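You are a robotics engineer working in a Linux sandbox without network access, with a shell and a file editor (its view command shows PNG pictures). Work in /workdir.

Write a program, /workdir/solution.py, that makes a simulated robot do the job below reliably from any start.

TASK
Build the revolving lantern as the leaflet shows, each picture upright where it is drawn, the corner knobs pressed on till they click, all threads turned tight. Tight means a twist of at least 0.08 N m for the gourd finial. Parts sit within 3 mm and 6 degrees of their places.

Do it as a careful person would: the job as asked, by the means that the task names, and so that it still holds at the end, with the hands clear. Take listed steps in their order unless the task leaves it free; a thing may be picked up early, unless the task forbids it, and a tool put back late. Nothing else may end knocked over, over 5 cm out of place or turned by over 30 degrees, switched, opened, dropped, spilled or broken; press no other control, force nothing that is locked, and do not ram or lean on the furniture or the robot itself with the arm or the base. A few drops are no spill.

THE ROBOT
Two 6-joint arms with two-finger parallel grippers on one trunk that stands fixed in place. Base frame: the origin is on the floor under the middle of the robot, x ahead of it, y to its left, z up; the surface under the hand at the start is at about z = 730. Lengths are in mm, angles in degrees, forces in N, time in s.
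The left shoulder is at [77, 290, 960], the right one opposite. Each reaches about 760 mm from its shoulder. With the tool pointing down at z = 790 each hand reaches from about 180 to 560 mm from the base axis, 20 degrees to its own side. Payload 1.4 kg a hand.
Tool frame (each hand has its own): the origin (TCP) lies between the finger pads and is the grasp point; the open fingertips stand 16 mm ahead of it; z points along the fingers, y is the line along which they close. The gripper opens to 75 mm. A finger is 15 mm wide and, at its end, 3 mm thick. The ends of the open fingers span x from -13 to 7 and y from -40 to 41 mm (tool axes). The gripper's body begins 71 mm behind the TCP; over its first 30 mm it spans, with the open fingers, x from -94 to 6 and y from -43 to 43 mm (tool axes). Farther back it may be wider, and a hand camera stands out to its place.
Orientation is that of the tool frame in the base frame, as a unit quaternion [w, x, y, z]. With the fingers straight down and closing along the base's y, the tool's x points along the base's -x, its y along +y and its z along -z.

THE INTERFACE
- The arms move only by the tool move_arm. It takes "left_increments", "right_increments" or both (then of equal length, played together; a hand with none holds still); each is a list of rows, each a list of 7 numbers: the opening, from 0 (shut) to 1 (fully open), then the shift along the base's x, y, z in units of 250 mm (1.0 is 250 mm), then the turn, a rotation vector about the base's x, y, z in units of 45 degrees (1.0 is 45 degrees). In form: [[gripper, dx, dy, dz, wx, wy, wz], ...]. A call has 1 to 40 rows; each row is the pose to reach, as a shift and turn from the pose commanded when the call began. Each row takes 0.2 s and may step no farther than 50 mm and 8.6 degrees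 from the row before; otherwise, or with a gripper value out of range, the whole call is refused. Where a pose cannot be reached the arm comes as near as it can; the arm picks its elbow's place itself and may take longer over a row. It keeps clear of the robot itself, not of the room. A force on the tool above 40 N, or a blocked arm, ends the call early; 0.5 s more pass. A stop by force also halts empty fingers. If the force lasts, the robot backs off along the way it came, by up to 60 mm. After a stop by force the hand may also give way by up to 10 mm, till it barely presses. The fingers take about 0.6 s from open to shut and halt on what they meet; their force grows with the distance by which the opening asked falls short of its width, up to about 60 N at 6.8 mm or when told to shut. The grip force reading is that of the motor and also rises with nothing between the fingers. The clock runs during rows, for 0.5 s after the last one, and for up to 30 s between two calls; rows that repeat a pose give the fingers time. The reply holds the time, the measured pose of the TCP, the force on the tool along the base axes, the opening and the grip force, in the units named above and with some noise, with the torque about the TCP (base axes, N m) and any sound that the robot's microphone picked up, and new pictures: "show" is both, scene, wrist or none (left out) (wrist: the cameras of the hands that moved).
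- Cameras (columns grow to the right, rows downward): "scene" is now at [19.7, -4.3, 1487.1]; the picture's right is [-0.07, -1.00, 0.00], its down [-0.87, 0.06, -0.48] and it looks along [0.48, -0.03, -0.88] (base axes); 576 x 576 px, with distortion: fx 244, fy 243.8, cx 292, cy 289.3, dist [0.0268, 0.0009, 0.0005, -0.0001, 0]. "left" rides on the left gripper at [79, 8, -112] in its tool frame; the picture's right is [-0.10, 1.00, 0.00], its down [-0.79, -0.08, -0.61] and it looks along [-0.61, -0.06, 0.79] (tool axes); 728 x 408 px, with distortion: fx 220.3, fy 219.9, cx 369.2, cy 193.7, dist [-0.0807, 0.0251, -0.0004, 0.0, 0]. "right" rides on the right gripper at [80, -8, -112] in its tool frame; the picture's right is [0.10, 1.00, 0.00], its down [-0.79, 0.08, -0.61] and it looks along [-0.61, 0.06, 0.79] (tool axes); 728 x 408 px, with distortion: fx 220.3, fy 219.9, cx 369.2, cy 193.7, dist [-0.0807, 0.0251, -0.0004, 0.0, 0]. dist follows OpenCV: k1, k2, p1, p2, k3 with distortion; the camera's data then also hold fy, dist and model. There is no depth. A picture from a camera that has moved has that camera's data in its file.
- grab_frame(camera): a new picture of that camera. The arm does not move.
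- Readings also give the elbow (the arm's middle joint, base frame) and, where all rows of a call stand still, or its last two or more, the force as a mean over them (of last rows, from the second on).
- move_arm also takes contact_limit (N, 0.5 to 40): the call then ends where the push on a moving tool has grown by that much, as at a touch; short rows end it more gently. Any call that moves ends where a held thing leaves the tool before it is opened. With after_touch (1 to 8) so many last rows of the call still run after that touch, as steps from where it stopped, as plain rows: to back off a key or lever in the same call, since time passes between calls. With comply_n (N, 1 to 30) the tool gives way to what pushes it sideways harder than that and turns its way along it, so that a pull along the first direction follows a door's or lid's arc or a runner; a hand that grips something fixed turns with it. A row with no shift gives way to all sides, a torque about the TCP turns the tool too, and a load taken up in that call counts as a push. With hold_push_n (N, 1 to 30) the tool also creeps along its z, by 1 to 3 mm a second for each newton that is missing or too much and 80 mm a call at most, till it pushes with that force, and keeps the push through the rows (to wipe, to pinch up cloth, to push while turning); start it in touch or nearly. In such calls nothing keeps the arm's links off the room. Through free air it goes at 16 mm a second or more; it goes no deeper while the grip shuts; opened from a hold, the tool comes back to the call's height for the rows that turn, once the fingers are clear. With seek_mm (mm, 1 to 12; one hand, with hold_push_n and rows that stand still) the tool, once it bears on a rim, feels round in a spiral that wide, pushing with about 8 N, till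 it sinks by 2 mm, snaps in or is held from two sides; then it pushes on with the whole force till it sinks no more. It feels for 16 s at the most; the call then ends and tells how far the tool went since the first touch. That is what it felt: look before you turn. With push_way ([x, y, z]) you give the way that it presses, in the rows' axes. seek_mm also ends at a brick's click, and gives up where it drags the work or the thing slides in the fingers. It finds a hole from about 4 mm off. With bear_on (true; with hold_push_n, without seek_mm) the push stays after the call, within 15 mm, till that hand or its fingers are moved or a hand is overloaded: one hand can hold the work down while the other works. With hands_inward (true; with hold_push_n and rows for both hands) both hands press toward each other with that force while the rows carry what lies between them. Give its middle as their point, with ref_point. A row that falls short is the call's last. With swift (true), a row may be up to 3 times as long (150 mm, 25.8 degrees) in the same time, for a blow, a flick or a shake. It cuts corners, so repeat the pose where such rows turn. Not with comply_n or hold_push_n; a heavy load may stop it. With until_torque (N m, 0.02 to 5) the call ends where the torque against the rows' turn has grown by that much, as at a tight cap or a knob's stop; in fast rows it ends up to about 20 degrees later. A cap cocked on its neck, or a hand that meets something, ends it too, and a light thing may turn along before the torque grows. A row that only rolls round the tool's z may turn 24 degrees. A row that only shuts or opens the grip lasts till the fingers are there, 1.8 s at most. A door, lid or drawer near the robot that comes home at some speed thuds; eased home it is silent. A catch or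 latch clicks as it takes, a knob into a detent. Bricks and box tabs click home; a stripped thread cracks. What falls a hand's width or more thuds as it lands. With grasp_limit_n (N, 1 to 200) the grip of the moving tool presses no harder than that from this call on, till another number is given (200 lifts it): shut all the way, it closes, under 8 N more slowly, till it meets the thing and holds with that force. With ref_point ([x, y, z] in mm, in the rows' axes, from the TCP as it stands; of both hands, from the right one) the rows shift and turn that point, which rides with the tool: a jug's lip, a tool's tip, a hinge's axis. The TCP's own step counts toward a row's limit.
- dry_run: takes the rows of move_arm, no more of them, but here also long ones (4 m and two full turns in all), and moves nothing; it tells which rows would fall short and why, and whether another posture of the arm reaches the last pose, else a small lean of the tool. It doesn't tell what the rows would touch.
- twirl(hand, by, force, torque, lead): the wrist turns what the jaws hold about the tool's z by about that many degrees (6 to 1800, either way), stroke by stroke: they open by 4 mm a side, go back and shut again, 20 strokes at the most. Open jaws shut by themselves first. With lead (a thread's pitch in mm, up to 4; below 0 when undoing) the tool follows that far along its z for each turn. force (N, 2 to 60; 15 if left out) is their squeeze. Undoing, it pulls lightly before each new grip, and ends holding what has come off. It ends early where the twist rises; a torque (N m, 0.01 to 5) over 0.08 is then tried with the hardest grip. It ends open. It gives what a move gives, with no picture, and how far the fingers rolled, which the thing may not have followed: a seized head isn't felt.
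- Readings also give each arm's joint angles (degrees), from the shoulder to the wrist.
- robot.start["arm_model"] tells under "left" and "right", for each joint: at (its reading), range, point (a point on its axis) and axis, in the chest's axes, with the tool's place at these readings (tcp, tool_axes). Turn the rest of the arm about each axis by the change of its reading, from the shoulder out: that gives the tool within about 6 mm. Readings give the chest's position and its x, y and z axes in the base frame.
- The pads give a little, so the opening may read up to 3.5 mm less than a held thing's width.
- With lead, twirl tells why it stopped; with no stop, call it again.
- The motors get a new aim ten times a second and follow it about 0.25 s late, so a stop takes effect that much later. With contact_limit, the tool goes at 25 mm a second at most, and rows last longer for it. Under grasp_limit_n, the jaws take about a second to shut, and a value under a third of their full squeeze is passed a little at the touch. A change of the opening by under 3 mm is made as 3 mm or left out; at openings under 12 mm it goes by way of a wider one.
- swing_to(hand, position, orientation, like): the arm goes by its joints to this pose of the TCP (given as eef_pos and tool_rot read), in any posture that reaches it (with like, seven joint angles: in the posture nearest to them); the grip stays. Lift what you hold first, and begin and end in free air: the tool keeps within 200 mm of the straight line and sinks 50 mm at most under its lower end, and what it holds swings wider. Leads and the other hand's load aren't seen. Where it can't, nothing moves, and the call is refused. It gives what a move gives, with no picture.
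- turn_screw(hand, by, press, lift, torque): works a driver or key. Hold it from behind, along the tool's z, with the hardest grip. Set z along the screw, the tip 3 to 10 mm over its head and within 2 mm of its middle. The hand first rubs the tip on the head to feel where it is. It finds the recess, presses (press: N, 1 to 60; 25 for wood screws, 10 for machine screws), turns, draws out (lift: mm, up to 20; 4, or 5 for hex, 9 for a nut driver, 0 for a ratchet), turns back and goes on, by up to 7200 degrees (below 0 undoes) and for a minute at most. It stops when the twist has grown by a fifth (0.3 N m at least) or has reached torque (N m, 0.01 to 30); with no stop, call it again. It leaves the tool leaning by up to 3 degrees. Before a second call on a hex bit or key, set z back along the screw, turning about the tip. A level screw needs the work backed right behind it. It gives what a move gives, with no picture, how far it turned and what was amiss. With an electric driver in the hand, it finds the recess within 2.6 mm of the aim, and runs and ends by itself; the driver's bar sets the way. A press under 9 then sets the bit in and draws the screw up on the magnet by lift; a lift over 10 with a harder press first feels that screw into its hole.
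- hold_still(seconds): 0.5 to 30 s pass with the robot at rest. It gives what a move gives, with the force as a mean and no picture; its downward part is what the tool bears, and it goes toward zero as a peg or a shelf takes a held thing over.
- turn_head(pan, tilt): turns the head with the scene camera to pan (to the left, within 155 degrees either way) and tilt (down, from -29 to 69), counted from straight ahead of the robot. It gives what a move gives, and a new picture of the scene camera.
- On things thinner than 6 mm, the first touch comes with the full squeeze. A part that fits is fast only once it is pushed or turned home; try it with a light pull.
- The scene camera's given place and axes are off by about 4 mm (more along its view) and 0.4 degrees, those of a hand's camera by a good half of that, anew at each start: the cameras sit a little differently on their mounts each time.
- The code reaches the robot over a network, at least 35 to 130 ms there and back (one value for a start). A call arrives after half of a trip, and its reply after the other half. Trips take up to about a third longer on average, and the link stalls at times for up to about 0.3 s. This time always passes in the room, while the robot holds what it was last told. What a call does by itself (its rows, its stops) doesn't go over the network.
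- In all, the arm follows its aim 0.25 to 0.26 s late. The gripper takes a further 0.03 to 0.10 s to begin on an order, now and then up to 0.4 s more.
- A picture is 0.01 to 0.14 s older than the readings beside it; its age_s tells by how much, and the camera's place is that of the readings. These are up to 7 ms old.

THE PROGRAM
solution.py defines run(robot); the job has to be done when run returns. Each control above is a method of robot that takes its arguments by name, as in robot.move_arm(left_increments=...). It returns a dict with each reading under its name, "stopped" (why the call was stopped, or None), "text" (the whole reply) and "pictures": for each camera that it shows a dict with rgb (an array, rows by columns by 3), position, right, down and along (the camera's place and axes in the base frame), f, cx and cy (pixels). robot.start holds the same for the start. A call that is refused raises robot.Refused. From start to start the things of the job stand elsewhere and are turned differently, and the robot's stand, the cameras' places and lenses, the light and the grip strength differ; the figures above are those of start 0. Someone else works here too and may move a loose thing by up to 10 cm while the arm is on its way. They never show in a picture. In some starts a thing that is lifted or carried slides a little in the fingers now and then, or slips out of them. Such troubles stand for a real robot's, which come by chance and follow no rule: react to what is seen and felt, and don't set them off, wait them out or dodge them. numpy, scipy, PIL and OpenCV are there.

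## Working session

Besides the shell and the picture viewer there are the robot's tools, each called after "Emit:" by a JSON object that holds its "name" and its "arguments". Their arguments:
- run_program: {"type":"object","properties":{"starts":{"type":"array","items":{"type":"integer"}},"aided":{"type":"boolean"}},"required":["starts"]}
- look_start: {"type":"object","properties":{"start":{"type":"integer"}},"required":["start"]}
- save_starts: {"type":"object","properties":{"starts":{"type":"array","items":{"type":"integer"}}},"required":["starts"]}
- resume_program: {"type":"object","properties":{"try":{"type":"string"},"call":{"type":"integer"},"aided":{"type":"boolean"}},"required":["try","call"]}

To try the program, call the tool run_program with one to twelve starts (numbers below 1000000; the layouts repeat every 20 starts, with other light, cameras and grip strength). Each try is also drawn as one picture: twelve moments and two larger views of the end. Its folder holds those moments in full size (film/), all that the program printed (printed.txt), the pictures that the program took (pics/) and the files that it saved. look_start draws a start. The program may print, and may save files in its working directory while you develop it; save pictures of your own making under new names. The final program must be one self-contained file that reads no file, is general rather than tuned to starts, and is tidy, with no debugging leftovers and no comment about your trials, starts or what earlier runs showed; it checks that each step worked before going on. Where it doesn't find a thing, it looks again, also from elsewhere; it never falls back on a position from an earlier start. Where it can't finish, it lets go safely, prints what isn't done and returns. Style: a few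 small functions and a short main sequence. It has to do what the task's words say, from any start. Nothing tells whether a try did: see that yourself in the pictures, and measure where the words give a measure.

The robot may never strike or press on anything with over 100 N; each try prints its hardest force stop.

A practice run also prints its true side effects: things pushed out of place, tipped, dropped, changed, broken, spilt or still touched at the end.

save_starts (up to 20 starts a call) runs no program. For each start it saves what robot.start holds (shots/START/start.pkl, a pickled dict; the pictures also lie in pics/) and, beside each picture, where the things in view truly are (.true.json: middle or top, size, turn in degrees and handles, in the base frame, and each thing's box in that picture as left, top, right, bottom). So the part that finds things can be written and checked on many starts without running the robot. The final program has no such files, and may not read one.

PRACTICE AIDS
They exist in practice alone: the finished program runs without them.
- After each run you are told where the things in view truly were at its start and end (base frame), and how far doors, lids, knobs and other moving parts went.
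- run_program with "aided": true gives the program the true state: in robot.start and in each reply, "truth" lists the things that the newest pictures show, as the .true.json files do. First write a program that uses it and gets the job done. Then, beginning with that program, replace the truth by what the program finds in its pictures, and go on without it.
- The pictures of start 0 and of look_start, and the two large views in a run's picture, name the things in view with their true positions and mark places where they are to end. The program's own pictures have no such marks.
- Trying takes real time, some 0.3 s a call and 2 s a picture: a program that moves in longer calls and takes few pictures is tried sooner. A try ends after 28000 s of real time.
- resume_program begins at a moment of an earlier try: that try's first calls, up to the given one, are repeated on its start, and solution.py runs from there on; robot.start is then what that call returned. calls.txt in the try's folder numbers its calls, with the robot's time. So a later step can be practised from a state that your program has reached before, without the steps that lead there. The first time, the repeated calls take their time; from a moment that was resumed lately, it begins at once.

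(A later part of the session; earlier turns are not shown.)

```bash
cd /workdir/dev/src; cat a_geom.py b_see.py c_parts.py
```

```text
import contextlib
import dataclasses
import functools
import itertools

import cv2
import numpy as np
from scipy.linalg import block_diag
from scipy.spatial import ConvexHull
from scipy.spatial.transform import Rotation


# ---------------------------------------------------------------- poses (4 x 4, mm and degrees)

def pose(place=(0, 0, 0), turn=(0, 0, 0)):
    """A pose from a position and a rotation vector."""
    out = np.eye(4)
    out[:3, :3] = cv2.Rodrigues(np.radians(np.array(turn, float)))[0]
    out[:3, 3] = place
    return out


def at(x=0., y=0., z=0., yaw=0.):
    return pose((x, y, z), (0, 0, yaw))


def inv(frame):
    out = np.eye(4)
    out[:3, :3] = frame[:3, :3].T
    out[:3, 3] = -frame[:3, 3] @ frame[:3, :3]
    return out


def carry(frame, points):
    return np.asarray(points, float) @ frame[:3, :3].T + frame[:3, 3]


def turn_of(frame):
    return Rotation.from_matrix(frame[:3, :3]).as_rotvec(degrees=True)


def yaw_of(frame):
    return np.degrees(np.arctan2(frame[1, 0], frame[0, 0]))


def wrap(angle, period=360):
    return (angle + period / 2) % period - period / 2


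def norm(vectors):
    return np.linalg.norm(vectors, axis=-1)


def unit(vectors):
    return vectors / (norm(vectors)[..., None] + 1e-12)


# ---------------------------------------------------------------- solids

class Piece:
    """A convex solid."""

    def __init__(self, corners):
        self.corners = np.array(corners, float)
        hull = ConvexHull(self.corners)
        self.planes, self.faces = np.unique(hull.equations.round(6), axis=0), self.corners[hull.simplices]

    def outline(self, eye):
        """The closed chain of corners that bounds the solid as seen from eye."""
        rays = self.corners - eye
        ahead = unit(unit(rays).mean(0))
        across = unit(np.cross(ahead, (.36, .48, .8)))
        flat = rays @ np.c_[across, np.cross(ahead, across)] / np.maximum(rays @ ahead, 1e-3)[:, None]
        return self.corners[cv2.convexHull(flat.astype('f4'), returnPoints=False, clockwise=True)[:, 0]]

    def blocks(self, eye, points, reach):
        """Whether the sight lines to the points, taken reach times as long, pass through it."""
        start = self.planes[:, :3] @ eye + self.planes[:, 3]
        slope = (points - eye) @ self.planes[:, :3].T
        slope[np.abs(slope) < 1e-9] = 1e-9
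        cross = -start / slope
        enter = np.where(slope < 0, cross, 0).max(1)
        return enter < np.where(slope > 0, cross, reach).min(1).clip(max=reach)

    def cloud(self, spacing=9.):
        """Points spread over its surface."""
        count = int(np.ptp(self.corners, axis=0).max() / spacing * 1.5) + 1
        shares = np.array([(a, b, count - a - b) for a in range(count + 1) for b in range(count + 1 - a)]) / count
        points = (shares @ self.faces).reshape(-1, 3)
        return points[np.unique((points / spacing * 1.5).round(), axis=0, return_index=True)[1]]

    def gap(self, points):
        return (points @ self.planes[:, :3].T + self.planes[:, 3]).max(-1)


def ring(radius, z, x=0., y=0., count=32):
    angle = np.arange(count) * 2 * np.pi / count
    return np.c_[x + radius * np.cos(angle), y + radius * np.sin(angle), np.full(count, z)]


def oblong(half_x, half_y, z, x=0., y=0.):
    return np.array([(x + a * half_x, y + b * half_y, z) for a, b in ((1, 1), (-1, 1), (-1, -1), (1, -1))], float)


def turned(*profile, count=32):
    """A solid of revolution from (radius, z) pairs."""
    return Piece(np.vstack([ring(radius, z, count=count) for radius, z in profile]))


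def block(half_x, half_y, low, high, x=0., y=0.):
    return Piece(np.vstack([oblong(half_x, half_y, z, x, y) for z in (low, high)]))


# ---------------------------------------------------------------- pictures

def soft(value, low, high):
    return np.clip((value - low) / (high - low), 0, 1)


def red(rgb):
    r, g, b = np.moveaxis(rgb, -1, 0)
    return soft((r + b - 2 * g) / (r + g + b + 60), .01, .14) * soft((r - g) / (r + g + 40), .02, .12)


def lacquer(rgb):
    """Red paint in the light, against other colours and against the dark of a hole or a side."""
    return red(rgb) * soft(rgb[..., 0], 25, 130)


def yellow(rgb):
    r, g, b = np.moveaxis(rgb, -1, 0)
    return soft((np.minimum(r, g) - b) / (g + b + 30), .02, .18)


def gold(rgb):
    r, g, b = np.moveaxis(rgb, -1, 0)
    return soft((np.minimum(r, g) - b) / (g + b + 30), .1, .5)


def wood(rgb):
    r, g, b = np.moveaxis(rgb, -1, 0)
    return yellow(rgb) * (1 - soft((np.minimum(r, g) - b) / (g + b + 30), .36, .52))


def green(rgb):
    r, g, b = np.moveaxis(rgb, -1, 0)
    return soft((g - np.maximum(r, b)) / (g + r + 30), -.02, .16)


def blue(rgb):
    r, g, b = np.moveaxis(rgb, -1, 0)
    return soft((b - r) / (b + r + 30), .05, .3)


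def bright(rgb):
    return np.log(rgb.sum(-1) + 30)


def look_up(image, pixels):
    grid = np.clip(pixels, -9, 2000).astype('f4').reshape(len(pixels), -1, 2)
    found = cv2.remap(image, grid, None, cv2.INTER_LINEAR, borderMode=cv2.BORDER_REPLICATE)
    return found.reshape(pixels.shape[:-1] + image.shape[2:])


def colour_cast(data):
    """A camera's colour cast, from the dark greys in a picture, which are mostly the robot's own."""
    pixels = np.asarray(data['rgb'], 'f4')[::2, ::2].reshape(-1, 3) + .5
    pixels = pixels[(pixels[:, 1] > 20) & (pixels[:, 1] < 80)]
    hues, middle = np.log(pixels / pixels[:, 1:2]), np.zeros(3, 'f4')
    for width in (.25, .15, .1, .08, .06):
        middle = np.median(hues[np.abs(hues - middle).max(1) < width], 0)
    return np.exp(middle) / np.float32((1, 1, .98))


class Picture:
    """One picture with its lens; points are given in the camera's frame."""

    def __init__(self, data, cast=1):
        self.rgb, self.levels = np.asarray(data['rgb'], 'f4') / cast, {}
        self.focal = np.array([data['f'], data.get('fy', data['f'])])
        self.middle = np.array([data['cx'], data['cy']])
        self.dist = np.array(data.get('dist', np.zeros(5)), float)
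        self.size = np.array(self.rgb.shape[1::-1])
        self.free = np.ones(self.rgb.shape[:2], 'f4')
        self.eye = pose(data['position'])
        self.eye[:3, :3] = Rotation.from_matrix(np.c_[data['right'], data['down'], data['along']]).as_matrix()

    def pixels(self, points):
        flat = points[..., :2] / np.maximum(points[..., 2:], 1.)
        x, y = np.moveaxis(flat, -1, 0)
        r2 = x * x + y * y
        k1, k2, p1, p2, _ = self.dist
        skew = np.stack([2 * p1 * x * y + p2 * (r2 + 2 * x * x), p1 * (r2 + 2 * y * y) + 2 * p2 * x * y], -1)
        return (flat * (1 + k1 * r2 + k2 * r2 * r2)[..., None] + skew) * self.focal + self.middle

    def rays(self, pixels):
        lens = np.array([[self.focal[0], 0, self.middle[0]], [0, self.focal[1], self.middle[1]], [0, 0, 1]])
        flat = cv2.undistortPointsIter(np.array(pixels, float).reshape(-1, 1, 2), lens, self.dist, None, None,
                                       (cv2.TERM_CRITERIA_COUNT, 30, 0))[:, 0]
        return np.c_[flat, np.ones(len(flat))]

    def shows(self, pixels, margin=3):
        return ((pixels > margin) & (pixels < self.size - 1 - margin)).all(-1)

    def colours(self, pixels):
        return look_up(self.rgb, pixels)

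    def level(self, pixels, tint, blur):
        if (tint, blur) not in self.levels:
            self.levels[tint, blur] = cv2.GaussianBlur(tint(self.rgb).astype('f4'), (0, 0), blur)
        return look_up(self.levels[tint, blur], pixels)

    def claim(self, shape, frame):
        """Marks the pixels of a thing that has been found, so that they count for no other."""
        for piece in shape.pieces:
            outline = cv2.convexHull(self.pixels(carry(inv(self.eye) @ frame, piece.corners)).round().astype('i4'))
            cv2.fillConvexPoly(self.free, outline, 0.)

    def edges(self, pixels, outward, tint, width):
        """How far outward each pixel's edge lies, where the tint falls off, and how clear it is."""
        steps = np.arange(-width - 1.5, width + 1.6, .5)
        level = tint(self.colours(pixels[:, None] + outward[:, None] * steps[:, None]))
        fall = level[:, :-6] + level[:, 1:-5] + level[:, 2:-4] - level[:, 4:-2] - level[:, 5:-1] - level[:, 6:]
        best = (fall * (1 - .3 * (steps[3:-3] / width) ** 2)).argmax(1)
        shift, clear = steps[3:-3][best], fall[np.arange(len(best)), best] / 3
        near = np.arange(-2, 2.1, .5)
        for _ in range(2):
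            rgb = self.colours(pixels[:, None] + outward[:, None] * (shift[:, None] + near)[..., None])
            contrast = rgb[:, 0] - rgb[:, -1]
            share = ((rgb - rgb[:, -1:]) * contrast[:, None]).sum(-1) / (contrast ** 2).sum(-1).clip(1)[:, None]
            shift = shift + np.clip(share.clip(0, 1).sum(1) * .5 - 2.25, -.75, .75)
        return shift, soft(clear, .1, .4) * soft(norm(contrast), 8, 30)


class Shape:
    """A body of convex pieces, and flat marks on it: loops with the tint inside if counterclockwise from above.

    Both are given with the tint that sets them off, or pieces with None if their outline is not to be looked for.
    """

    def __init__(self, solids, marks=()):
        self.solids, self.marks = list(solids), list(marks)
        self.pieces = [piece for piece, _ in solids]

    def __add__(self, other):
        return Shape(self.solids + other.solids, self.marks + other.marks)

    def moved(self, frame, traced=True):
        return Shape([(Piece(carry(frame, piece.corners)), tint if traced else None) for piece, tint in self.solids],
                     [(carry(frame, loop), tint) for loop, tint in self.marks if traced])

    def cloud(self):
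        return np.vstack([piece.cloud() for piece in self.pieces])

    def samples(self, picture, frame, covers=(), spacing=3.):
        """Visible points on its edges, their directions and tints; frame and covers are in the camera's frame."""
        eye = inv(frame)[:3, 3]
        loops = [(piece.outline(eye), tint, piece) for piece, tint in self.solids if tint]
        loops += [(loop, tint, None) for loop, tint in self.marks
                  if abs(unit(np.cross(loop[1] - loop[0], loop[2] - loop[1])) @ unit(loop.mean(0) - eye)) > .2]
        points, ways, tints = [np.zeros((0, 3))], [np.zeros((0, 3))], []
        for loop, tint, own in loops:
            sides = np.roll(loop, -1, 0) - loop
            sight = loop + sides / 2 - eye
            length = norm(np.cross(sides, unit(sight))) / norm(sight) * picture.focal[0]
            ends = np.r_[0, np.cumsum(length)]
            count = int(np.clip(ends[-1] / spacing, 10, 240))
            along = (np.arange(count) + .5) * ends[-1] / count
            side = np.searchsorted(ends, along) - 1
            point = loop[side] + sides[side] * ((along - ends[side]) / length[side])[:, None]
            way = unit(sides[side])
            outside = point + unit(np.cross(point - eye, way)) * .004 * norm(point - eye)[:, None]
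            seen = np.ones(count, bool)
            for piece in self.pieces:
                if piece is not own:
                    seen &= ~(piece.blocks(eye, outside, 9.) if own else piece.blocks(eye, point, .995))
            points.append(point[seen])
            ways.append(way[seen])
            tints += [tint] * seen.sum()
        points, ways, tints = np.vstack(points), np.vstack(ways), np.array(tints, object)
        ahead = carry(frame, points)
        seen = picture.shows(picture.pixels(ahead)) & (ahead[:, 2] > 10)
        seen &= ~hidden(ahead, covers)
        return points[seen], ways[seen], tints[seen]


def hidden(points, covers, margin=.008):
    """Which points (camera frame) lie behind, or within an angle of, the covers: (shape, frame) pairs."""
    out = np.zeros(len(points), bool)
    nudges = margin * np.array([(1, 0, 0), (-1, 0, 0), (0, 1, 0), (0, -1, 0)])
    spread = (points + nudges[:, None] * points[:, 2:]).reshape(-1, 3)
    for shape, frame in covers:
        back = inv(frame)
        local = carry(back, spread)
        for piece in shape.pieces:
            out |= piece.blocks(back[:3, 3], local, .995).reshape(4, -1).any(0)
    return out


def normals(picture, frame, points, ways):
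    pixels = picture.pixels(carry(frame, points))
    way = unit(picture.pixels(carry(frame, points + .1 * ways)) - pixels)
    return pixels, np.c_[-way[:, 1], way[:, 0]]


def fit(picture, shape, place, spread, start, covers=(), widths=(4, 3, 2, 1.5)):
    """Fits unknowns of covariance spread so that the shape's edges meet those in the picture.

    place(unknowns) is the shape's frame in the camera's. Blur may shift all edges of a tint a little in or out.
    Returns the unknowns, their covariance and the share of the edges that was found.
    """
    points, ways, tints = shape.samples(picture, place(start), covers)
    if len(points) < 8:
        return start, spread, 0.
    count, kinds = len(start), list(dict.fromkeys(tints))
    swell = np.array([tints == tint for tint in kinds], float).T
    prior = block_diag(np.linalg.inv(spread), np.eye(len(kinds)) / .25 ** 2)
    x = np.r_[start, np.zeros(len(kinds))]
    for width in widths:
        pixels, outward = normals(picture, place(x[:count]), points, ways)
        shift, weight = np.zeros(len(pixels)), np.zeros(len(pixels))
        for tint in kinds:
            these = tints == tint
            shift[these], weight[these] = picture.edges(pixels[these], outward[these], tint, width)
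        shift -= swell @ x[count:]
        nudged = np.array([picture.pixels(carry(place(x[:count] + step), points)) for step in .01 * np.eye(count)])
        slopes = np.c_[((nudged - pixels) * outward).sum(-1).T / .01, swell]
        step = np.zeros(len(x))
        for scale in np.geomspace(width / 2, width / 5, 4):
            trust = weight / (1 + ((shift - slopes @ step) / scale) ** 2) / max(scale, .6) ** 2
            information = prior + slopes.T @ (slopes * trust[:, None])
            step = np.linalg.solve(information, slopes.T @ (trust * shift) - prior @ x)
        x = x + step
    share = np.mean((np.abs(shift - slopes @ step) < .8) & (weight > .25))
    return x[:count], np.linalg.inv(information)[:count, :count], share


def search(picture, shape, frames, covers=(), reach=2.5):
    """How well the shape matches the picture in each of many frames near to the first."""
    points, ways, tints = shape.samples(picture, frames[0], covers, spacing=6.)
    if not len(points):
        return np.zeros(len(frames))
    turns, places = frames[:, :3, :3].transpose(0, 2, 1), frames[:, None, :3, 3]
    pixels = picture.pixels(points @ turns + places)
    way = unit(picture.pixels((points + .1 * ways) @ turns + places) - pixels)
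    outward = np.stack([-way[..., 1], way[..., 0]], -1) * reach
    score = np.zeros(len(frames))
    for tint in set(tints):
        these = tints == tint
        inner, outer = (picture.level(pixels[:, these] + side * outward[:, these], tint, reach / 2) for side in (-1, 1))
        counts = picture.shows(pixels[:, these]) * look_up(picture.free, pixels[:, these] - outward[:, these])
        score += ((inner - outer).clip(-.3, .6) * counts).sum(1)
    return score / len(points)


def poses(twists):
    """Many poses at once, from rows of a shift and a rotation vector."""
    out = np.tile(np.eye(4), (len(twists), 1, 1))
    out[:, :3, :3], out[:, :3, 3] = Rotation.from_rotvec(twists[:, 3:], degrees=True).as_matrix(), twists[:, :3]
    return out


def find(picture, shape, place, spread, covers=()):
    """Like fit, for one shape, but first tries many values of the unknowns."""
    frame = place(np.zeros(len(spread)))
    nudged = [inv(frame) @ place(step) for step in .1 * np.eye(len(spread))]
    slopes = np.array([np.r_[change[:3, 3], turn_of(change)] for change in nudged]) / .1
    draws = np.random.default_rng(0).normal(size=(1500, len(spread))) @ np.linalg.cholesky(spread).T
    draws[0], best = 0, np.zeros(len(spread))
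    for scale, reach in ((1.2, 3.), (.3, 2.)):
        trials = best + scale * draws
        best = trials[search(picture, shape, frame @ poses(trials @ slopes), covers, reach).argmax()]
    found = fit(picture, shape, place, spread, best, covers)
    for scale in (.1, .2, .3, .45, .6):
        if found[2] < .88:
            trials = found[0] + scale * draws[1:]
            start = trials[search(picture, shape, frame @ poses(trials @ slopes), covers, 1.2).argmax()]
            again = fit(picture, shape, place, spread, start, covers, (2.5, 2, 1.5, 1.5))
            found = again if again[2] > found[2] + .04 else found
    return found


def hunt(picture, shape, tint, period, spots, count):
    """Tries an upright shape on the spots where its tint shows. Returns the best distinct scores and frames."""
    back, step = inv(picture.eye), min(period, 15)
    pixels = picture.pixels(carry(back, spots + shape.cloud.mean(0)))
    spots = spots[picture.shows(pixels) & (picture.level(pixels, tint, 3.) > .15)]
    tiles, scores, frames, found = spots[:, :2] // 120, [np.zeros(0)], [np.zeros((0, 4, 4))], []
    for tile in np.unique(tiles, axis=0):
        near = spots[(tiles == tile).all(1)]
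        near = near[norm(near - near.mean(0)).argsort()]
        for yaw in np.arange(0, period, step / 2 if period > 90 else step):
            frames.append(poses(np.c_[near, np.tile((0, 0, yaw), (len(near), 1))]))
            scores.append(search(picture, shape, back @ frames[-1], reach=2.))
    scores, frames = np.hstack(scores), np.vstack(frames)
    nudges = poses(np.random.default_rng(0).uniform(-1, 1, (400, 6)) * (5, 5, 0, 0, 0, 7))
    while len(scores) and len(found) < count:
        trials = frames[scores.argmax()] @ nudges
        fine = search(picture, shape, back @ trials, reach=1.2)
        found.append((fine.max(), trials[fine.argmax()]))
        apart = norm(frames[:, :2, 3] - found[-1][1][:2, 3]) > 25
        scores, frames = scores[apart], frames[apart]
    return sorted(found, key=lambda entry: -entry[0])


# ---------------------------------------------------------------- the parts, each in its own frame with z up

TABLE, TRAY, DECK = 730., 736., 754.
CORNERS = ((60, 60), (-60, 60), (-60, -60), (60, -60))
WELLS = ((0, 33), (0, -33))

BASE = Shape([(block(75, 75, -14, 0), None), (block(75, 75, -.1, 0), lacquer), (block(2, 36, -1, 2.5, 74.5), None)], [
    (loop[::-1], lacquer) for loop in [oblong(4.5, 35, 0, 70), ring(4.05, 0)]
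    + [oblong(5.1, 5.1, 0, *corner) for corner in CORNERS] + [ring(19.6, 0, *well) for well in WELLS]])
CANDLE = Shape([(turned((17.5, 0), (19, 1.5), (19, 25)), None)], [(ring(18, 25), bright)])
SPINDLE = Shape([(turned((6, 12), (6, 99)), yellow), (turned((2.5, 0), (4, 3), (4, 12)), yellow),
                 (turned((2.7, 99), (2.7, 117), (1, 122)), None)])
SPINDLE_HOLDER = Shape([(block(11, 11, 0, 10), yellow)])
DRUM = Shape([(turned((7, 53), (7, 64)), yellow), (turned((40.5, 0), (40.5, 52)), None)],
             [(ring(40.5, 52), bright), (ring(3, 64)[::-1], bright)])
WHEEL = Shape([(turned((40, 0), (40, 7)), yellow), (turned((7, 0), (7, 17)), None)], [(ring(7, 17), red), (ring(3, 17)[::-1], lacquer)])
GROOVE = ((9.05, -1.8, 13), (9.05, -1.8, 131), (9.05, 1.8, 131), (9.05, 1.8, 13))
POST = Shape([(block(9, 9, 12, 138), yellow), (Piece([*oblong(3.5, 3.5, 0), *block(5, 5, 2, 12).corners]), yellow),
              (turned((4, 138), (4, 152), (1.5, 160)), yellow)],
             [(carry(at(yaw=yaw), GROOVE), bright) for yaw in (0, 90, 180, 270)])
POST_HOLDER = Shape([(block(12, 12, 0, 10), yellow)])
FIELD = ((-46.5, -1.55, 6), (46.5, -1.55, 6), (46.5, -1.55, 118), (-46.5, -1.55, 118))
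PANELS = {tint: Shape([(Piece([*oblong(52, 1.5, 0), *block(54.5, 1.5, 4, 124).corners]), yellow)],
                      [(oblong(50, 1.5, 124.1), bright)] + [(carry(at(yaw=yaw), FIELD), tint) for yaw in (0, 180)])
          for tint in (red, gold, blue, green)}
STILE = Shape([(block(4, 1.5, 4, 124, x=-50.5), wood)])
RACK = Shape([(block(43, 6, 0, 10), None)])
ROOF = Shape([(block(75, 75, 0, 8), None), (block(75, 75, 7.9, 8), lacquer), (turned((8.5, 8), (8.5, 20)), None),
              (turned((3, 20), (3, 30)), None)],
             [(loop[::-1], lacquer) for x, y in CORNERS for loop in (ring(4.6, 8, x, y), oblong(20, 20, 8, x * .483, y * .483))])
KNOB = Shape([(turned((9, 0), (9, 11), (7.6, 16), (4.3, 21.5)), gold)])
FINIAL = Shape([(turned((11.5, 0), (12.5, 12), (6.5, 19)), gold), (turned((6, 19), (8.2, 24.4), (6.5, 28), (1, 34)), gold)])

FINGER = [(x, y, z) for z, low, high, thick in ((16, -3, 7, 3), (-14, -19, 7, 13), (-48, -45, 7, 24.5), (-71, -48, 7, 24.5))
          for x in (low, high) for y in (0, thick)]
FINGERS = [Shape([(Piece(np.array(FINGER) * (1, side, 1)), None)]) for side in (1, -1)]
PALM = Shape([(Piece([(x, y, z) for x in (-94, 7) for y in (-46, 46) for z in (-67, -240)]), None)])
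HOUSING = Shape([(Piece([(x, y, z) for x, z in ((97, -96), (113, -117), (80, -150), (0, -200), (0, -110))
                         for y in (-32, 32)]), None)])
STAND = Shape([(block(125, 440, 800, 866, x=38), None)] + [(Piece([*ring(58, 860, 60, y, 12), *ring(58, 1200, 60, y, 12)]), None) for y in (300, -300)])


def hand(width):
    """The gripper's shapes with their frames in the tool's frame."""
    return [(FINGERS[0], at(y=width / 2)), (FINGERS[1], at(y=-width / 2)), (PALM, at())]
```

```bash
cd /workdir/dev/src; cat d_arm.py e_hand.py f_bench.py
```

```text
# ---------------------------------------------------------------- the arms

JOINTS = [0, 1, 3, 4, 5, 6]
DOWN = pose(turn=(0, 180, 0))
OPENING = 75.
BACKLASH = np.array([.18, .08, .05, .03, .1, .06])
FRICTION = np.array([.37, 1.35, .7, .5, .72, .6])
STIFFNESS = np.array([80, 80, 80, 10, 10, 10])
PLAY = np.array([.08, .1, .1, .12, .1, .1])


class Trouble(Exception):
    """A step that did not work."""


class Arm:
    """One arm. Its joints' true angles differ from the readings by offsets that are learnt from pictures."""

    def __init__(self, robot, side):
        self.robot, self.side = robot, side
        model, chest = robot.start['arm_model'][side], np.array(robot.start['chest position'])
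        self.zero, self.limits = np.array(model['at'])[JOINTS], np.array(model['range'], float)[JOINTS]
        self.limits += (3, -3)
        self.limits[2, 0] = 22
        self.pivots, self.axes = np.array(model['point'])[JOINTS] + chest, unit(np.array(model['axis'])[JOINTS])
        self.rest = pose(model['tcp'] + chest)
        self.rest[:3, :3] = Rotation.from_matrix(np.transpose(model['tool_axes'])).as_matrix()
        self.mount = inv(self.rest) @ Picture(robot.start['pictures'][side]).eye
        self.cast = colour_cast(robot.start['pictures'][side])
        self.read, self.sent, self.slack = self.zero.copy(), self.zero.copy(), np.zeros(6)
        self.lead = np.array([-FRICTION, FRICTION])
        self.opening = self.width = min(robot.start[side + '_gripper_width'], OPENING)
        self.reply, self.load, self.clicked = robot.start, [], False
        # joint offsets, shift and turn of the camera on its mount, passing play of the joints, the base's place and yaw
        self.errors = np.zeros(21)
        self.spread = np.diag(np.r_[1, .8, .8, 2, 2, 3, 2, 2, 2, .2, .2, .2, PLAY, 1, 1, 1] ** 2)

    def chain(self, angles):
        """The tool's pose at these angles, and how it moves for each degree of each joint."""
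        frame, pivots, axes = np.eye(4), np.zeros((6, 3)), np.zeros((6, 3))
        for j, change in enumerate(angles - self.zero):
            pivots[j], axes[j] = carry(frame, self.pivots[j]), frame[:3, :3] @ self.axes[j]
            swing = pose(turn=self.axes[j] * change)
            swing[:3, 3] = self.pivots[j] - swing[:3, :3] @ self.pivots[j]
            frame = frame @ swing
        frame = frame @ self.rest
        return frame, np.c_[np.radians(np.cross(axes, frame[:3, 3] - pivots)), axes].T

    def offsets(self, errors=None):
        errors = self.errors if errors is None else errors
        return errors[:6] + errors[12:18] - self.slack

    def tool(self, errors=None):
        return self.chain(self.read + self.offsets(errors))[0]

    def lens(self, errors=None):
        """The camera's pose in the tool's frame."""
        errors = self.errors if errors is None else errors
        return pose(errors[6:9]) @ self.mount @ pose(turn=errors[9:12])

    def eye(self, errors=None):
        return self.tool(errors) @ self.lens(errors)

    def heading(self, point):
        """The direction from the shoulder to a point."""
        return np.degrees(np.arctan2(*(point[:2] - self.pivots[0, :2])[::-1]))

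    def solve(self, goal, angles=None):
        """The readings at which the tool truly is at goal, leaning where it must, and its miss in mm and degrees."""
        if angles is None:
            heading = self.heading(goal[:3, 3])
            roll = wrap(heading - yaw_of(goal @ pose(turn=(0, 180, 0))))
            angles = np.array([heading * self.axes[0, 2], 30, 80, 50, 90, np.clip(roll, -110, 110) * self.axes[0, 2]])
        weights, offsets, (low, high) = np.array([1, 1, 1, .7, .7, .7]), self.offsets(), self.limits.T
        for _ in range(20):
            frame, slopes = self.chain(angles + offsets)
            miss = np.r_[goal[:3, 3] - frame[:3, 3], turn_of(goal @ inv(frame))]
            slopes, free = slopes * weights[:, None], np.ones(6, bool)
            for _ in range(3):
                step = np.linalg.solve(slopes.T @ slopes * np.outer(free, free) + .01 * np.eye(6),
                                       slopes.T @ (miss * weights) * free)
                stuck = (angles <= low) & (step < 0) | (angles >= high) & (step > 0)
                if not stuck.any():
                    break
                free &= ~stuck
            if np.abs(step).max() < .004:
                break
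            angles = np.clip(angles + step * min(1, 25 / np.abs(step).max()), low, high)
        return angles, norm(miss)

    def series(self, goals, angles=None):
        """The readings for poses that are taken in turn."""
        return [angles := self.solve(goal, angles)[0] for goal in goals]

    def note(self, reply):
        """Takes in a reply; the TCP's reading refines the rounded joint angles."""
        angles = np.array(reply[self.side + '_joint angles'])[JOINTS]
        frame, slopes = self.chain(angles)
        slopes = slopes[:3]
        miss = reply[self.side + '_eef_pos'] - frame[:3, 3]
        angles = angles + slopes.T @ np.linalg.solve(slopes @ slopes.T + 6 * np.eye(3), miss)
        self.slack = np.clip(self.slack + angles - self.read, -BACKLASH, BACKLASH)
        self.read, self.reply, self.width = angles, reply, reply[self.side + '_gripper_width']
        self.clicked |= 'snap' in reply['text']

    def send(self, path, still=3, **options):
        """Plays a list of commanded joint angles, a row each."""
        path = [np.clip(angles, *(self.limits + (-2.5, 2.5)).T) for angles in path]
        rows, last = [], self.sent
        for angles in path:
            before, after = self.chain(last)[0], self.chain(angles)[0]
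            count = int(max(norm(after[:3, 3] - before[:3, 3]) / 42, norm(turn_of(after @ inv(before))) / 7.5)) + 1
            rows += list(np.linspace(last, angles, count + 1)[1:])
            last = angles
        rows += [last] * still
        while rows:
            start, steps = self.chain(self.sent)[0], []
            while rows and len(steps) < 40 and (not steps or norm(steps[-1][4:]) < 3.3):
                self.sent = rows.pop(0)
                frame = self.chain(self.sent)[0]
                steps.append([float(self.opening / OPENING), *((frame[:3, 3] - start[:3, 3]) / 250).tolist(),
                              *(turn_of(frame @ inv(start)) / 45).tolist()])
            self.note(self.robot.move_arm(**{self.side + '_increments': steps}, **options))
            hitch = self.reply['stopped'] or 'out of reach' in self.reply['text'] and 'out of reach'
            if hitch:
                self.rebase()
                raise Trouble(f'{self.side} arm stopped: {hitch}')

    def reaches(self, stops):
        """Asks the robot whether the arm keeps clear of its own body through these joint readings."""
        start, rows, turn = self.chain(self.sent)[0], [], np.zeros(3)
        for angles in (*np.linspace(self.read, stops[0], 7)[1:], *stops[1:]):
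            frame = self.chain(angles + (0, 2, 1, -.5, 0, 0))[0]
            short = turn_of(frame @ inv(start))
            turn = min(short, short - 360 * unit(short), key=lambda way: norm(way - turn))
            rows.append([.5, *((frame[:3, 3] - start[:3, 3]) / 250).tolist(), *(turn / 45).tolist()])
        return 'short' not in self.robot.dry_run(**{self.side + '_increments': rows})['text']

    def follow(self, path, free=True, still=3, **options):
        """Leads the joints' readings along path, each pushed just far enough ahead to beat its friction."""
        path = np.array([self.read, *path])
        moves = np.diff(path, axis=0)
        ways = np.zeros_like(moves)
        for i in range(len(moves)):
            ahead = path[min(i + 3, len(moves))] - path[i]
            ways[i] = np.where(np.abs(ahead) > .03, np.sign(ahead), ways[i - 1])
        leads = self.lead.mean(0) + ways * (self.lead[1] - self.lead[0]) / 2
        self.send(path[1:] + leads, still, **options)
        if free:
            moved = (self.read - path[max(0, len(path) - 6)]) * ways[-1] > .12
            short = (path[-1] - self.read) * ways[-1] > .06
            change = np.clip(path[-1] - self.read, -1, 1) * np.where(moved, .4, short * .8)
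            self.lead[0] += change * np.where(ways[-1] < 0, 1, .15)
            self.lead[1] += change * np.where(ways[-1] > 0, 1, .15)

    def line(self, goal, step):
        """Joint readings along the straight line from where the tool is to goal."""
        start, angles, path = self.tool(), self.read, []
        shift, turn = goal[:3, 3] - start[:3, 3], turn_of(goal @ inv(start))
        count = int(max(norm(shift), norm(turn) * 5) / step) + 1
        for share in np.arange(1, count + 1) / count:
            frame = pose(turn=turn * share) @ start
            frame[:3, 3] = start[:3, 3] + shift * share
            angles, miss = self.solve(frame, angles)
            path.append(angles)
        if miss > 15:
            raise Trouble(f'{self.side} arm cannot reach {goal[:3, 3].round()}')
        return path

    def move(self, goal, step=15., **options):
        """Goes straight to goal, slowing down at the end."""
        path = self.line(goal, step)
        last = path[-2] if len(path) > 1 else self.read
        self.follow(path[:-1] + [last + (path[-1] - last) * share for share in (.5, .8, 1)], **options)

    def gap(self, tool, cloud, width, load=()):
        """How far the hand and its load keep from the points of cloud, the robot's stand and the trays."""
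        bodies = [*hand(width), (HOUSING, at()), *load]
        own = np.vstack([carry(tool @ frame, piece.corners) for shape, frame in bodies[2:] for piece in shape.pieces])
        skin = np.vstack([own, carry(tool, HOUSING.cloud[::5]), carry(tool, PALM.cloud[::15])])
        gaps = [own[:, 2].min() - TRAY] + [piece.gap(skin).min() for piece in STAND.pieces]
        cloud = cloud[norm(cloud - tool[:3, 3]) < 260]
        if len(cloud):
            gaps += [piece.gap(carry(inv(tool @ frame), cloud)).min() for shape, frame in bodies for piece in shape.pieces]
        return min(gaps)

    def route(self, stops):
        """Joint readings for each row of a way through stops, eased at each."""
        path = []
        for start, end in zip(stops, stops[1:]):
            before, after = self.chain(start)[0], self.chain(end)[0]
            rows = max(np.abs((end - start) / (5, 5, 6, 7, 7, 7.5)).max(), norm(turn_of(after @ inv(before))) / 7,
                       norm(after[:3, 3] - before[:3, 3]) / 38)
            if rows > .02:
                speeds = np.minimum(np.arange(1., rows + 3.5), 3)
                speeds = np.minimum(speeds, speeds[::-1])
                path += [start + (end - start) * share for share in np.cumsum(speeds) / speeds.sum()]
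        return path or [stops[-1]]

    def raised(self, angles, height):
        frame = self.chain(angles + self.offsets())[0]
        return angles if frame[2, 3] > height else self.solve(at(z=height - frame[2, 3]) @ frame, angles)[0]

    def swing(self, end, cloud=np.zeros((0, 3))):
        """Goes by the joints, as high as it takes to clear the points of cloud."""
        def gaps(path):
            return [self.gap(self.chain(angles + self.offsets())[0], cloud, max(self.width, self.opening), self.load)
                    for angles in path]

        wanted, best = min(22, min(gaps([self.read, end])) - 1), None
        low = min(self.chain(angles)[0][2, 3] for angles in (self.read, end))
        for height in np.r_[0, np.arange(low + 40, 1130, 35)]:
            path = self.route([self.read, self.raised(self.read, height), self.raised(end, height), end])
            fine = np.vstack([np.linspace(a, b, 3)[1:] for a, b in zip([self.read, *path], path)])
            least = min(gaps(fine))
            if best is None or least > best[0]:
                best = least, path
            if least >= wanted:
                break
        log('swing', self.side, round(wanted), round(best[0]), round(height), len(best[1]))
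        if best[0] < min(wanted, 5):
            raise Trouble(f'{self.side} arm finds no free way')
        self.follow(best[1])

    def stoop(self, goal, sink=0., rise=20., axis=(0, 0, 1)):
        """Comes onto goal along axis, and on by sink, in one even move in which no joint has to break free late."""
        end = self.solve(goal, self.read)[0]
        heights = np.r_[np.arange(rise, 24, -10), np.arange(20, 0, -4), np.linspace(0, -sink, int(np.ceil(sink / 4)) + 1)]
        path = np.array([self.solve(at(*height * np.array(axis)) @ goal, end)[0] for height in heights])
        moves = end - path[0]
        ways = np.where(end - path[np.argmax(heights <= 20)] < -.3, -1, 1)
        path -= ways * np.maximum(1.1 - moves * ways, 0) * soft(heights, rise * .45, rise)[:, None]
        path += ways * BACKLASH - self.slack
        back = np.array(self.route([self.read, path[0]]))
        back += np.where(path[0] > self.read, self.lead[1], self.lead[0])
        self.send([*back, *(path + np.where(ways > 0, self.lead[1], self.lead[0]))])
        if not sink:
            log('   stoop', ways, path[-1] - self.read)
            self.lead[(ways > 0).astype(int), range(6)] += .3 * np.clip(path[-1] - self.read, -.6, .6)

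    def loaded(self, angles, force, point=(0, 0, 0)):
        """The angles to ask for, so that the joints' springs bear down on a point of the tool with a force."""
        frame, slopes = self.chain(angles + self.offsets())
        levers = slopes[2] + np.radians(np.cross(slopes[3:].T, frame[:3, :3] @ point))[:, 2]
        return angles - force * np.degrees(np.degrees(levers) / 1000 / STIFFNESS)

    def press(self, point, forces, **options):
        self.send([self.loaded(self.read, force, point) for force in forces], **options)

    def rebase(self):
        """Makes the commanded pose a known one again, after the robot has changed it by itself."""
        self.sent = self.read.copy()
        frame = self.chain(self.sent)[0]
        self.note(self.robot.swing_to(hand=self.side, position=frame[:3, 3].tolist(), like=np.insert(self.sent, 2, 0).tolist(),
                                      orientation=np.roll(Rotation.from_matrix(frame[:3, :3]).as_quat(), 1).tolist()))

    def grip(self, width, **options):
        self.opening = width
        self.send([self.sent], still=6, **options)
        return self.width

    def photo(self):
        return Picture(self.robot.grab_frame(camera=self.side)['pictures'][self.side], self.cast)

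    def site(self, errors=None):
        """The lantern's frame, on the deck of its base."""
        x, y, yaw = (self.errors if errors is None else errors)[18:]
        return at(x, y, DECK, yaw)

    def expect(self, site, shift, turn):
        """Forgets where the lantern was."""
        self.errors[18:] = *site[:2, 3], yaw_of(site)
        self.spread[18:], self.spread[:, 18:] = 0, 0
        self.spread[18:, 18:] = np.diag([shift, shift, turn]) ** 2

    def sight(self, picture, shape, covers=(), drift=0.):
        """Learns from a picture of the lantern, which may have drifted by some mm. Tells whether it was seen."""
        self.errors[12:18], self.spread[12:18], self.spread[:, 12:18] = 0, 0, 0
        self.spread += np.diag(np.r_[np.zeros(12), PLAY, drift, drift, drift / 2] ** 2)
        covers = [(cover, inv(self.lens()) @ frame) for cover, frame in [*covers, *hand(self.width)]]
        change, spread, share = find(picture, shape, lambda x: inv(self.eye(self.errors + x)) @ self.site(self.errors + x),
                                     self.spread, covers)
        log('sight', self.side, round(share, 2), self.errors + change)
        if share > .45:
            self.errors, self.spread = self.errors + change, spread
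        return share > .45


# ---------------------------------------------------------------- kinds of parts, and how to grip them

PINCH = (2, 0, 9)


@dataclasses.dataclass(eq=False)
class Kind:
    """How a kind of part is handled; heights are in its own frame."""
    name: str
    shape: Shape
    period: float               # it is gripped and set alike after this turn about z
    pinch: float                # height of the grip
    width: float                # what the jaws then hold
    opening: float
    squeeze: float
    pitches: tuple              # how far the fingers may lean from the vertical, the best first
    depth: float                # how far it goes down into its seat
    lean: float = .3            # how crooked it may stand
    holder: Shape = Shape([])
    shifts: tuple = ((0, 0),)   # places of the grip, ahead and up, the best first
    aside: float = 0.           # how far from its side it is looked at
    front: Shape = None         # what the camera sees of it in the hand, if not all
    skirt: float = 0.           # how far it reaches down past the part of it that enters
    peek: float = 0.            # how far aside it is held to bring the lantern into view
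    proud: float = 0.           # how far it stays above its seat until it is pressed or turned home
    traced: bool = False        # whether its edges help to find the lantern afterwards


KINDS = {kind.name: kind for kind in (
    Kind('candle', CANDLE, 15, 24, 38, 58, 15, (0, 15, -15, 30, -25), 12),
    Kind('spindle', SPINDLE, 15, 78, 12, 36, 30, (20, 10, 30, 0, 40, -10), 12, 1., SPINDLE_HOLDER),
    Kind('drum', DRUM, 15, 61, 14, 32, 20, (0, 15, 30, 45), 23, skirt=53),
    Kind('wheel', WHEEL, 15, 16, 14, 32, 20, (0, 15, 30), 12),
    Kind('post', POST, 90, 108, 18, 40, 40, (20, 30, 10, 0, 40), 12, 1., POST_HOLDER, ((0, 0), (0, 15)), traced=True),
    *(Kind(name, PANELS[tint], 180, 113, 3, 28, 30, (30, 37, 44, 50, 23), 148, 3., RACK, ((0, 0), (12, 0), (-20, 0)),
           aside=60, front=STILE, traced=True)
      for name, tint in (('star panel', red), ('carp panel', gold), ('moon panel', blue), ('lotus panel', green))),
    Kind('roof', ROOF, 90, 17, 16.5, 36, 50, (0, 15, 30, 40), 22, peek=150, traced=True),
    Kind('knob', KNOB, 15, 12, 18, 38, 40, (0, 10, 20, 30, 40, -10), 14, proud=2.5),
    Kind('finial', FINIAL, 15, 9, 24.5, 44, 20, (0, 10, -10), 8, shifts=((-2, 0),), proud=6))}


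@dataclasses.dataclass(eq=False)
class Part:
    kind: Kind
    frame: np.ndarray           # where it stands, or stood before it was taken
    held: np.ndarray = None     # its frame in the tool's


@dataclasses.dataclass(order=True)
class Plan:
    """A way to move a part: its frame and its seat as turned for the grip, which is given in its frame."""
    effort: float
    frame: np.ndarray = dataclasses.field(compare=False)
    grip: np.ndarray = dataclasses.field(compare=False)
    seat: np.ndarray = dataclasses.field(compare=False)
    look: np.ndarray = dataclasses.field(compare=False)


def aim(point, yaw, pitch=0., back=0., lean=0.):
    """The tool's pose with the fingertips' pinch on a point or back from it, pitched towards yaw."""
    return at(*point, yaw) @ pose(turn=(lean, -pitch, 0)) @ DOWN @ at(z=-back) @ at(*-np.array(PINCH))


def effort(arm, goals, cloud, width, strict):
    """How awkward it is for the arm to take these poses in turn."""
    total, angles = 0, None
    for goal in goals:
        angles, miss = arm.solve(goal, angles)
        room = np.minimum(angles - arm.limits[:, 0], arm.limits[:, 1] - angles)
        total += strict * miss + (np.maximum(10 - room, 0) ** 2).sum() / 10 + abs(angles[5]) / 60
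        total += max(angles[2] - 134, 0) ** 2 / 4
        if miss > 15:
            return total + 1000
        total += max(12 - arm.gap(arm.chain(angles + arm.offsets())[0], cloud, width), 0) ** 2
    return total


def plans(arm, part, seat, cloud):
    """Ways to grip a part and to set it into a seat of the lantern, the easiest first."""
    kind, found, yaws = part.kind, [], np.arange(0, 360, max(part.kind.period, 30))
    for (rank, pitch), (place, (along, up)) in itertools.product(enumerate(kind.pitches), enumerate(kind.shifts)):
        if len(found) > 8 and min(found).effort < 3 * (rank + place):
            continue
        grip = aim((along, 0, kind.pinch + up), 0, pitch)
        sets = [effort(arm, [arm.site() @ seat @ at(z=rise, yaw=yaw) @ grip for rise in (kind.depth + kind.skirt + 22, 0)],
                       cloud, kind.width + 12, 80) for yaw in yaws]
        for yaw in yaws if min(sets) < 1000 else ():
            frame = part.frame @ at(yaw=yaw)
            take = effort(arm, [frame @ grip, at(z=18) @ frame @ grip], cloud, kind.opening, 15)
            if take < 1000:
                look, side = min((effort(arm, [frame @ grip @ at(0, side, -70)], cloud, kind.opening, 3), side)
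                                 for side in {kind.aside, -kind.aside})
                found.append(Plan(take + look / 2 + min(sets) + 3 * (rank + place), frame, grip,
                                  seat @ at(yaw=yaws[np.argmin(sets)]), frame @ grip @ at(0, side, -70)))
    return sorted(found)


def locate(arm, picture, shape, frame, sigmas, covers=(), pivot=0.):
    """Refines a shape's frame from a picture, all in the tool's frame. Returns it and the share of edges found."""
    back = inv(arm.lens())

    def moved(x):
        return frame @ at(z=pivot) @ pose(x[:3], x[3:]) @ at(z=-pivot)

    covers = [(cover, back @ place) for cover, place in [*covers, *hand(arm.width)]]
    x, _, share = find(picture, shape, lambda x: back @ moved(x), np.diag(np.square(sigmas)), covers)
    log('locate', round(share, 2), x)
    return moved(x), share


# ---------------------------------------------------------------- the bench: what stands where

PARK = np.array([-40, 5, 85, 80, 90, -20.])
HANDY = (350, -55)


def grid(z, spacing=5.):
    """Points over the part of the table that the arms reach."""
    x, y = np.meshgrid(np.arange(150, 720, spacing), np.arange(-720, 560, spacing), indexing='ij')
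    return np.stack([x, y, np.full(x.shape, z)], -1)


class Bench:
    """The arms, the loose parts, and the lantern as far as it is built."""

    def __init__(self, robot):
        self.robot, self.arms = robot, [Arm(robot, side) for side in ('left', 'right')]
        self.cast = colour_cast(robot.start['pictures']['scene'])
        self.loose, self.lantern, self.busy = None, BASE, None

    def cloud(self, arm, but=None):
        """Points on all that is in the arm's way; before the survey, on all that might be."""
        if self.loose is None:
            points = grid(895., 25.).reshape(-1, 3)
            others = [points[norm(points[:, :2] - arm.site()[:2, 3]) > 190]]
        else:
            others = [carry(part.frame, part.kind.shape.cloud) for part in self.loose if part is not but and part.held is None]
        return np.vstack([carry(arm.site(), self.lantern.cloud), *others])

    def nearest(self, point):
        return min(self.arms, key=lambda arm: norm(arm.pivots[0, :2] - point[:2]))

    def park(self, but=None):
        for arm in self.arms:
            if arm is not but and np.abs(arm.read - PARK).max() > 10:
                arm.swing(PARK, self.cloud(arm))
        self.busy = but

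    def overview(self):
        self.park()
        return Picture(self.robot.grab_frame(camera='scene')['pictures']['scene'], self.cast)

    def peer(self, arm, goal):
        """A picture by the open hand at goal, or None if it cannot get there."""
        (angles, miss), cloud = arm.solve(goal), self.cloud(arm)
        self.park(arm)
        if miss < 60 and arm.gap(arm.chain(angles + arm.offsets())[0], cloud, OPENING, arm.load) > 20 and arm.reaches([angles]):
            arm.opening = arm.opening if arm.load else OPENING
            arm.swing(angles, cloud)
            return arm.photo()
        log('no view', goal[:3, 3], round(miss))

    def view(self, arm, turn=0., pitch=25., back=80., lean=0., drift=1.):
        """Looks at the lantern, turned from the arm's own side. Tells whether it was seen."""
        top = arm.site()[:3, 3] + (0, 0, self.lantern.cloud[:, 2].max())
        picture = self.peer(arm, aim(top, arm.heading(top) + turn, pitch, back, lean))
        return picture is not None and arm.sight(picture, self.lantern, arm.load, drift)

    def learn(self, arm, views):
        """Learns the arm's errors from views of the base."""
        if sum(self.view(arm, *view, drift=0.) for view in views) < 2:
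            raise Trouble(f'the {arm.side} hand does not see the base')

    def watch(self, arm):
        """Makes sure where the lantern is."""
        if not any(self.view(arm, turn, pitch, drift=drift) for turn, pitch, drift in ((0, 25, 1.5), (25, 35, 5), (-25, 15, 8))):
            raise Trouble('the lantern is not where it was')

    def find_lantern(self):
        """Finds the lantern in the head's picture, which it returns."""
        picture = self.overview()
        if self.loose is None:
            picture.claim(ROOF, hunt(picture, ROOF, red, 90, grid(TRAY).reshape(-1, 3), 1)[0][1])
        for part in self.loose or ():
            picture.claim(part.kind.shape, part.frame)
        score, frame = hunt(picture, self.lantern, red, 360, grid(DECK).reshape(-1, 3), 1)[0]
        log('lantern', round(score, 2), frame[:2, 3], yaw_of(frame))
        for arm in self.arms:
            arm.expect(frame, 4, 3)
        return picture

    def survey(self, names):
        pictures = [self.overview()]
        for arm in self.arms:
            side = np.sign(arm.pivots[0, 1])
            for x, y, yaw in ((300, 230, -10), (300, 420, 10)):
                picture = self.peer(arm, aim((x, side * y, 935), side * yaw))
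                if picture:
                    picture.eye = arm.eye()
                    pictures.append(picture)
        self.loose = identify(pictures, self, names)
```

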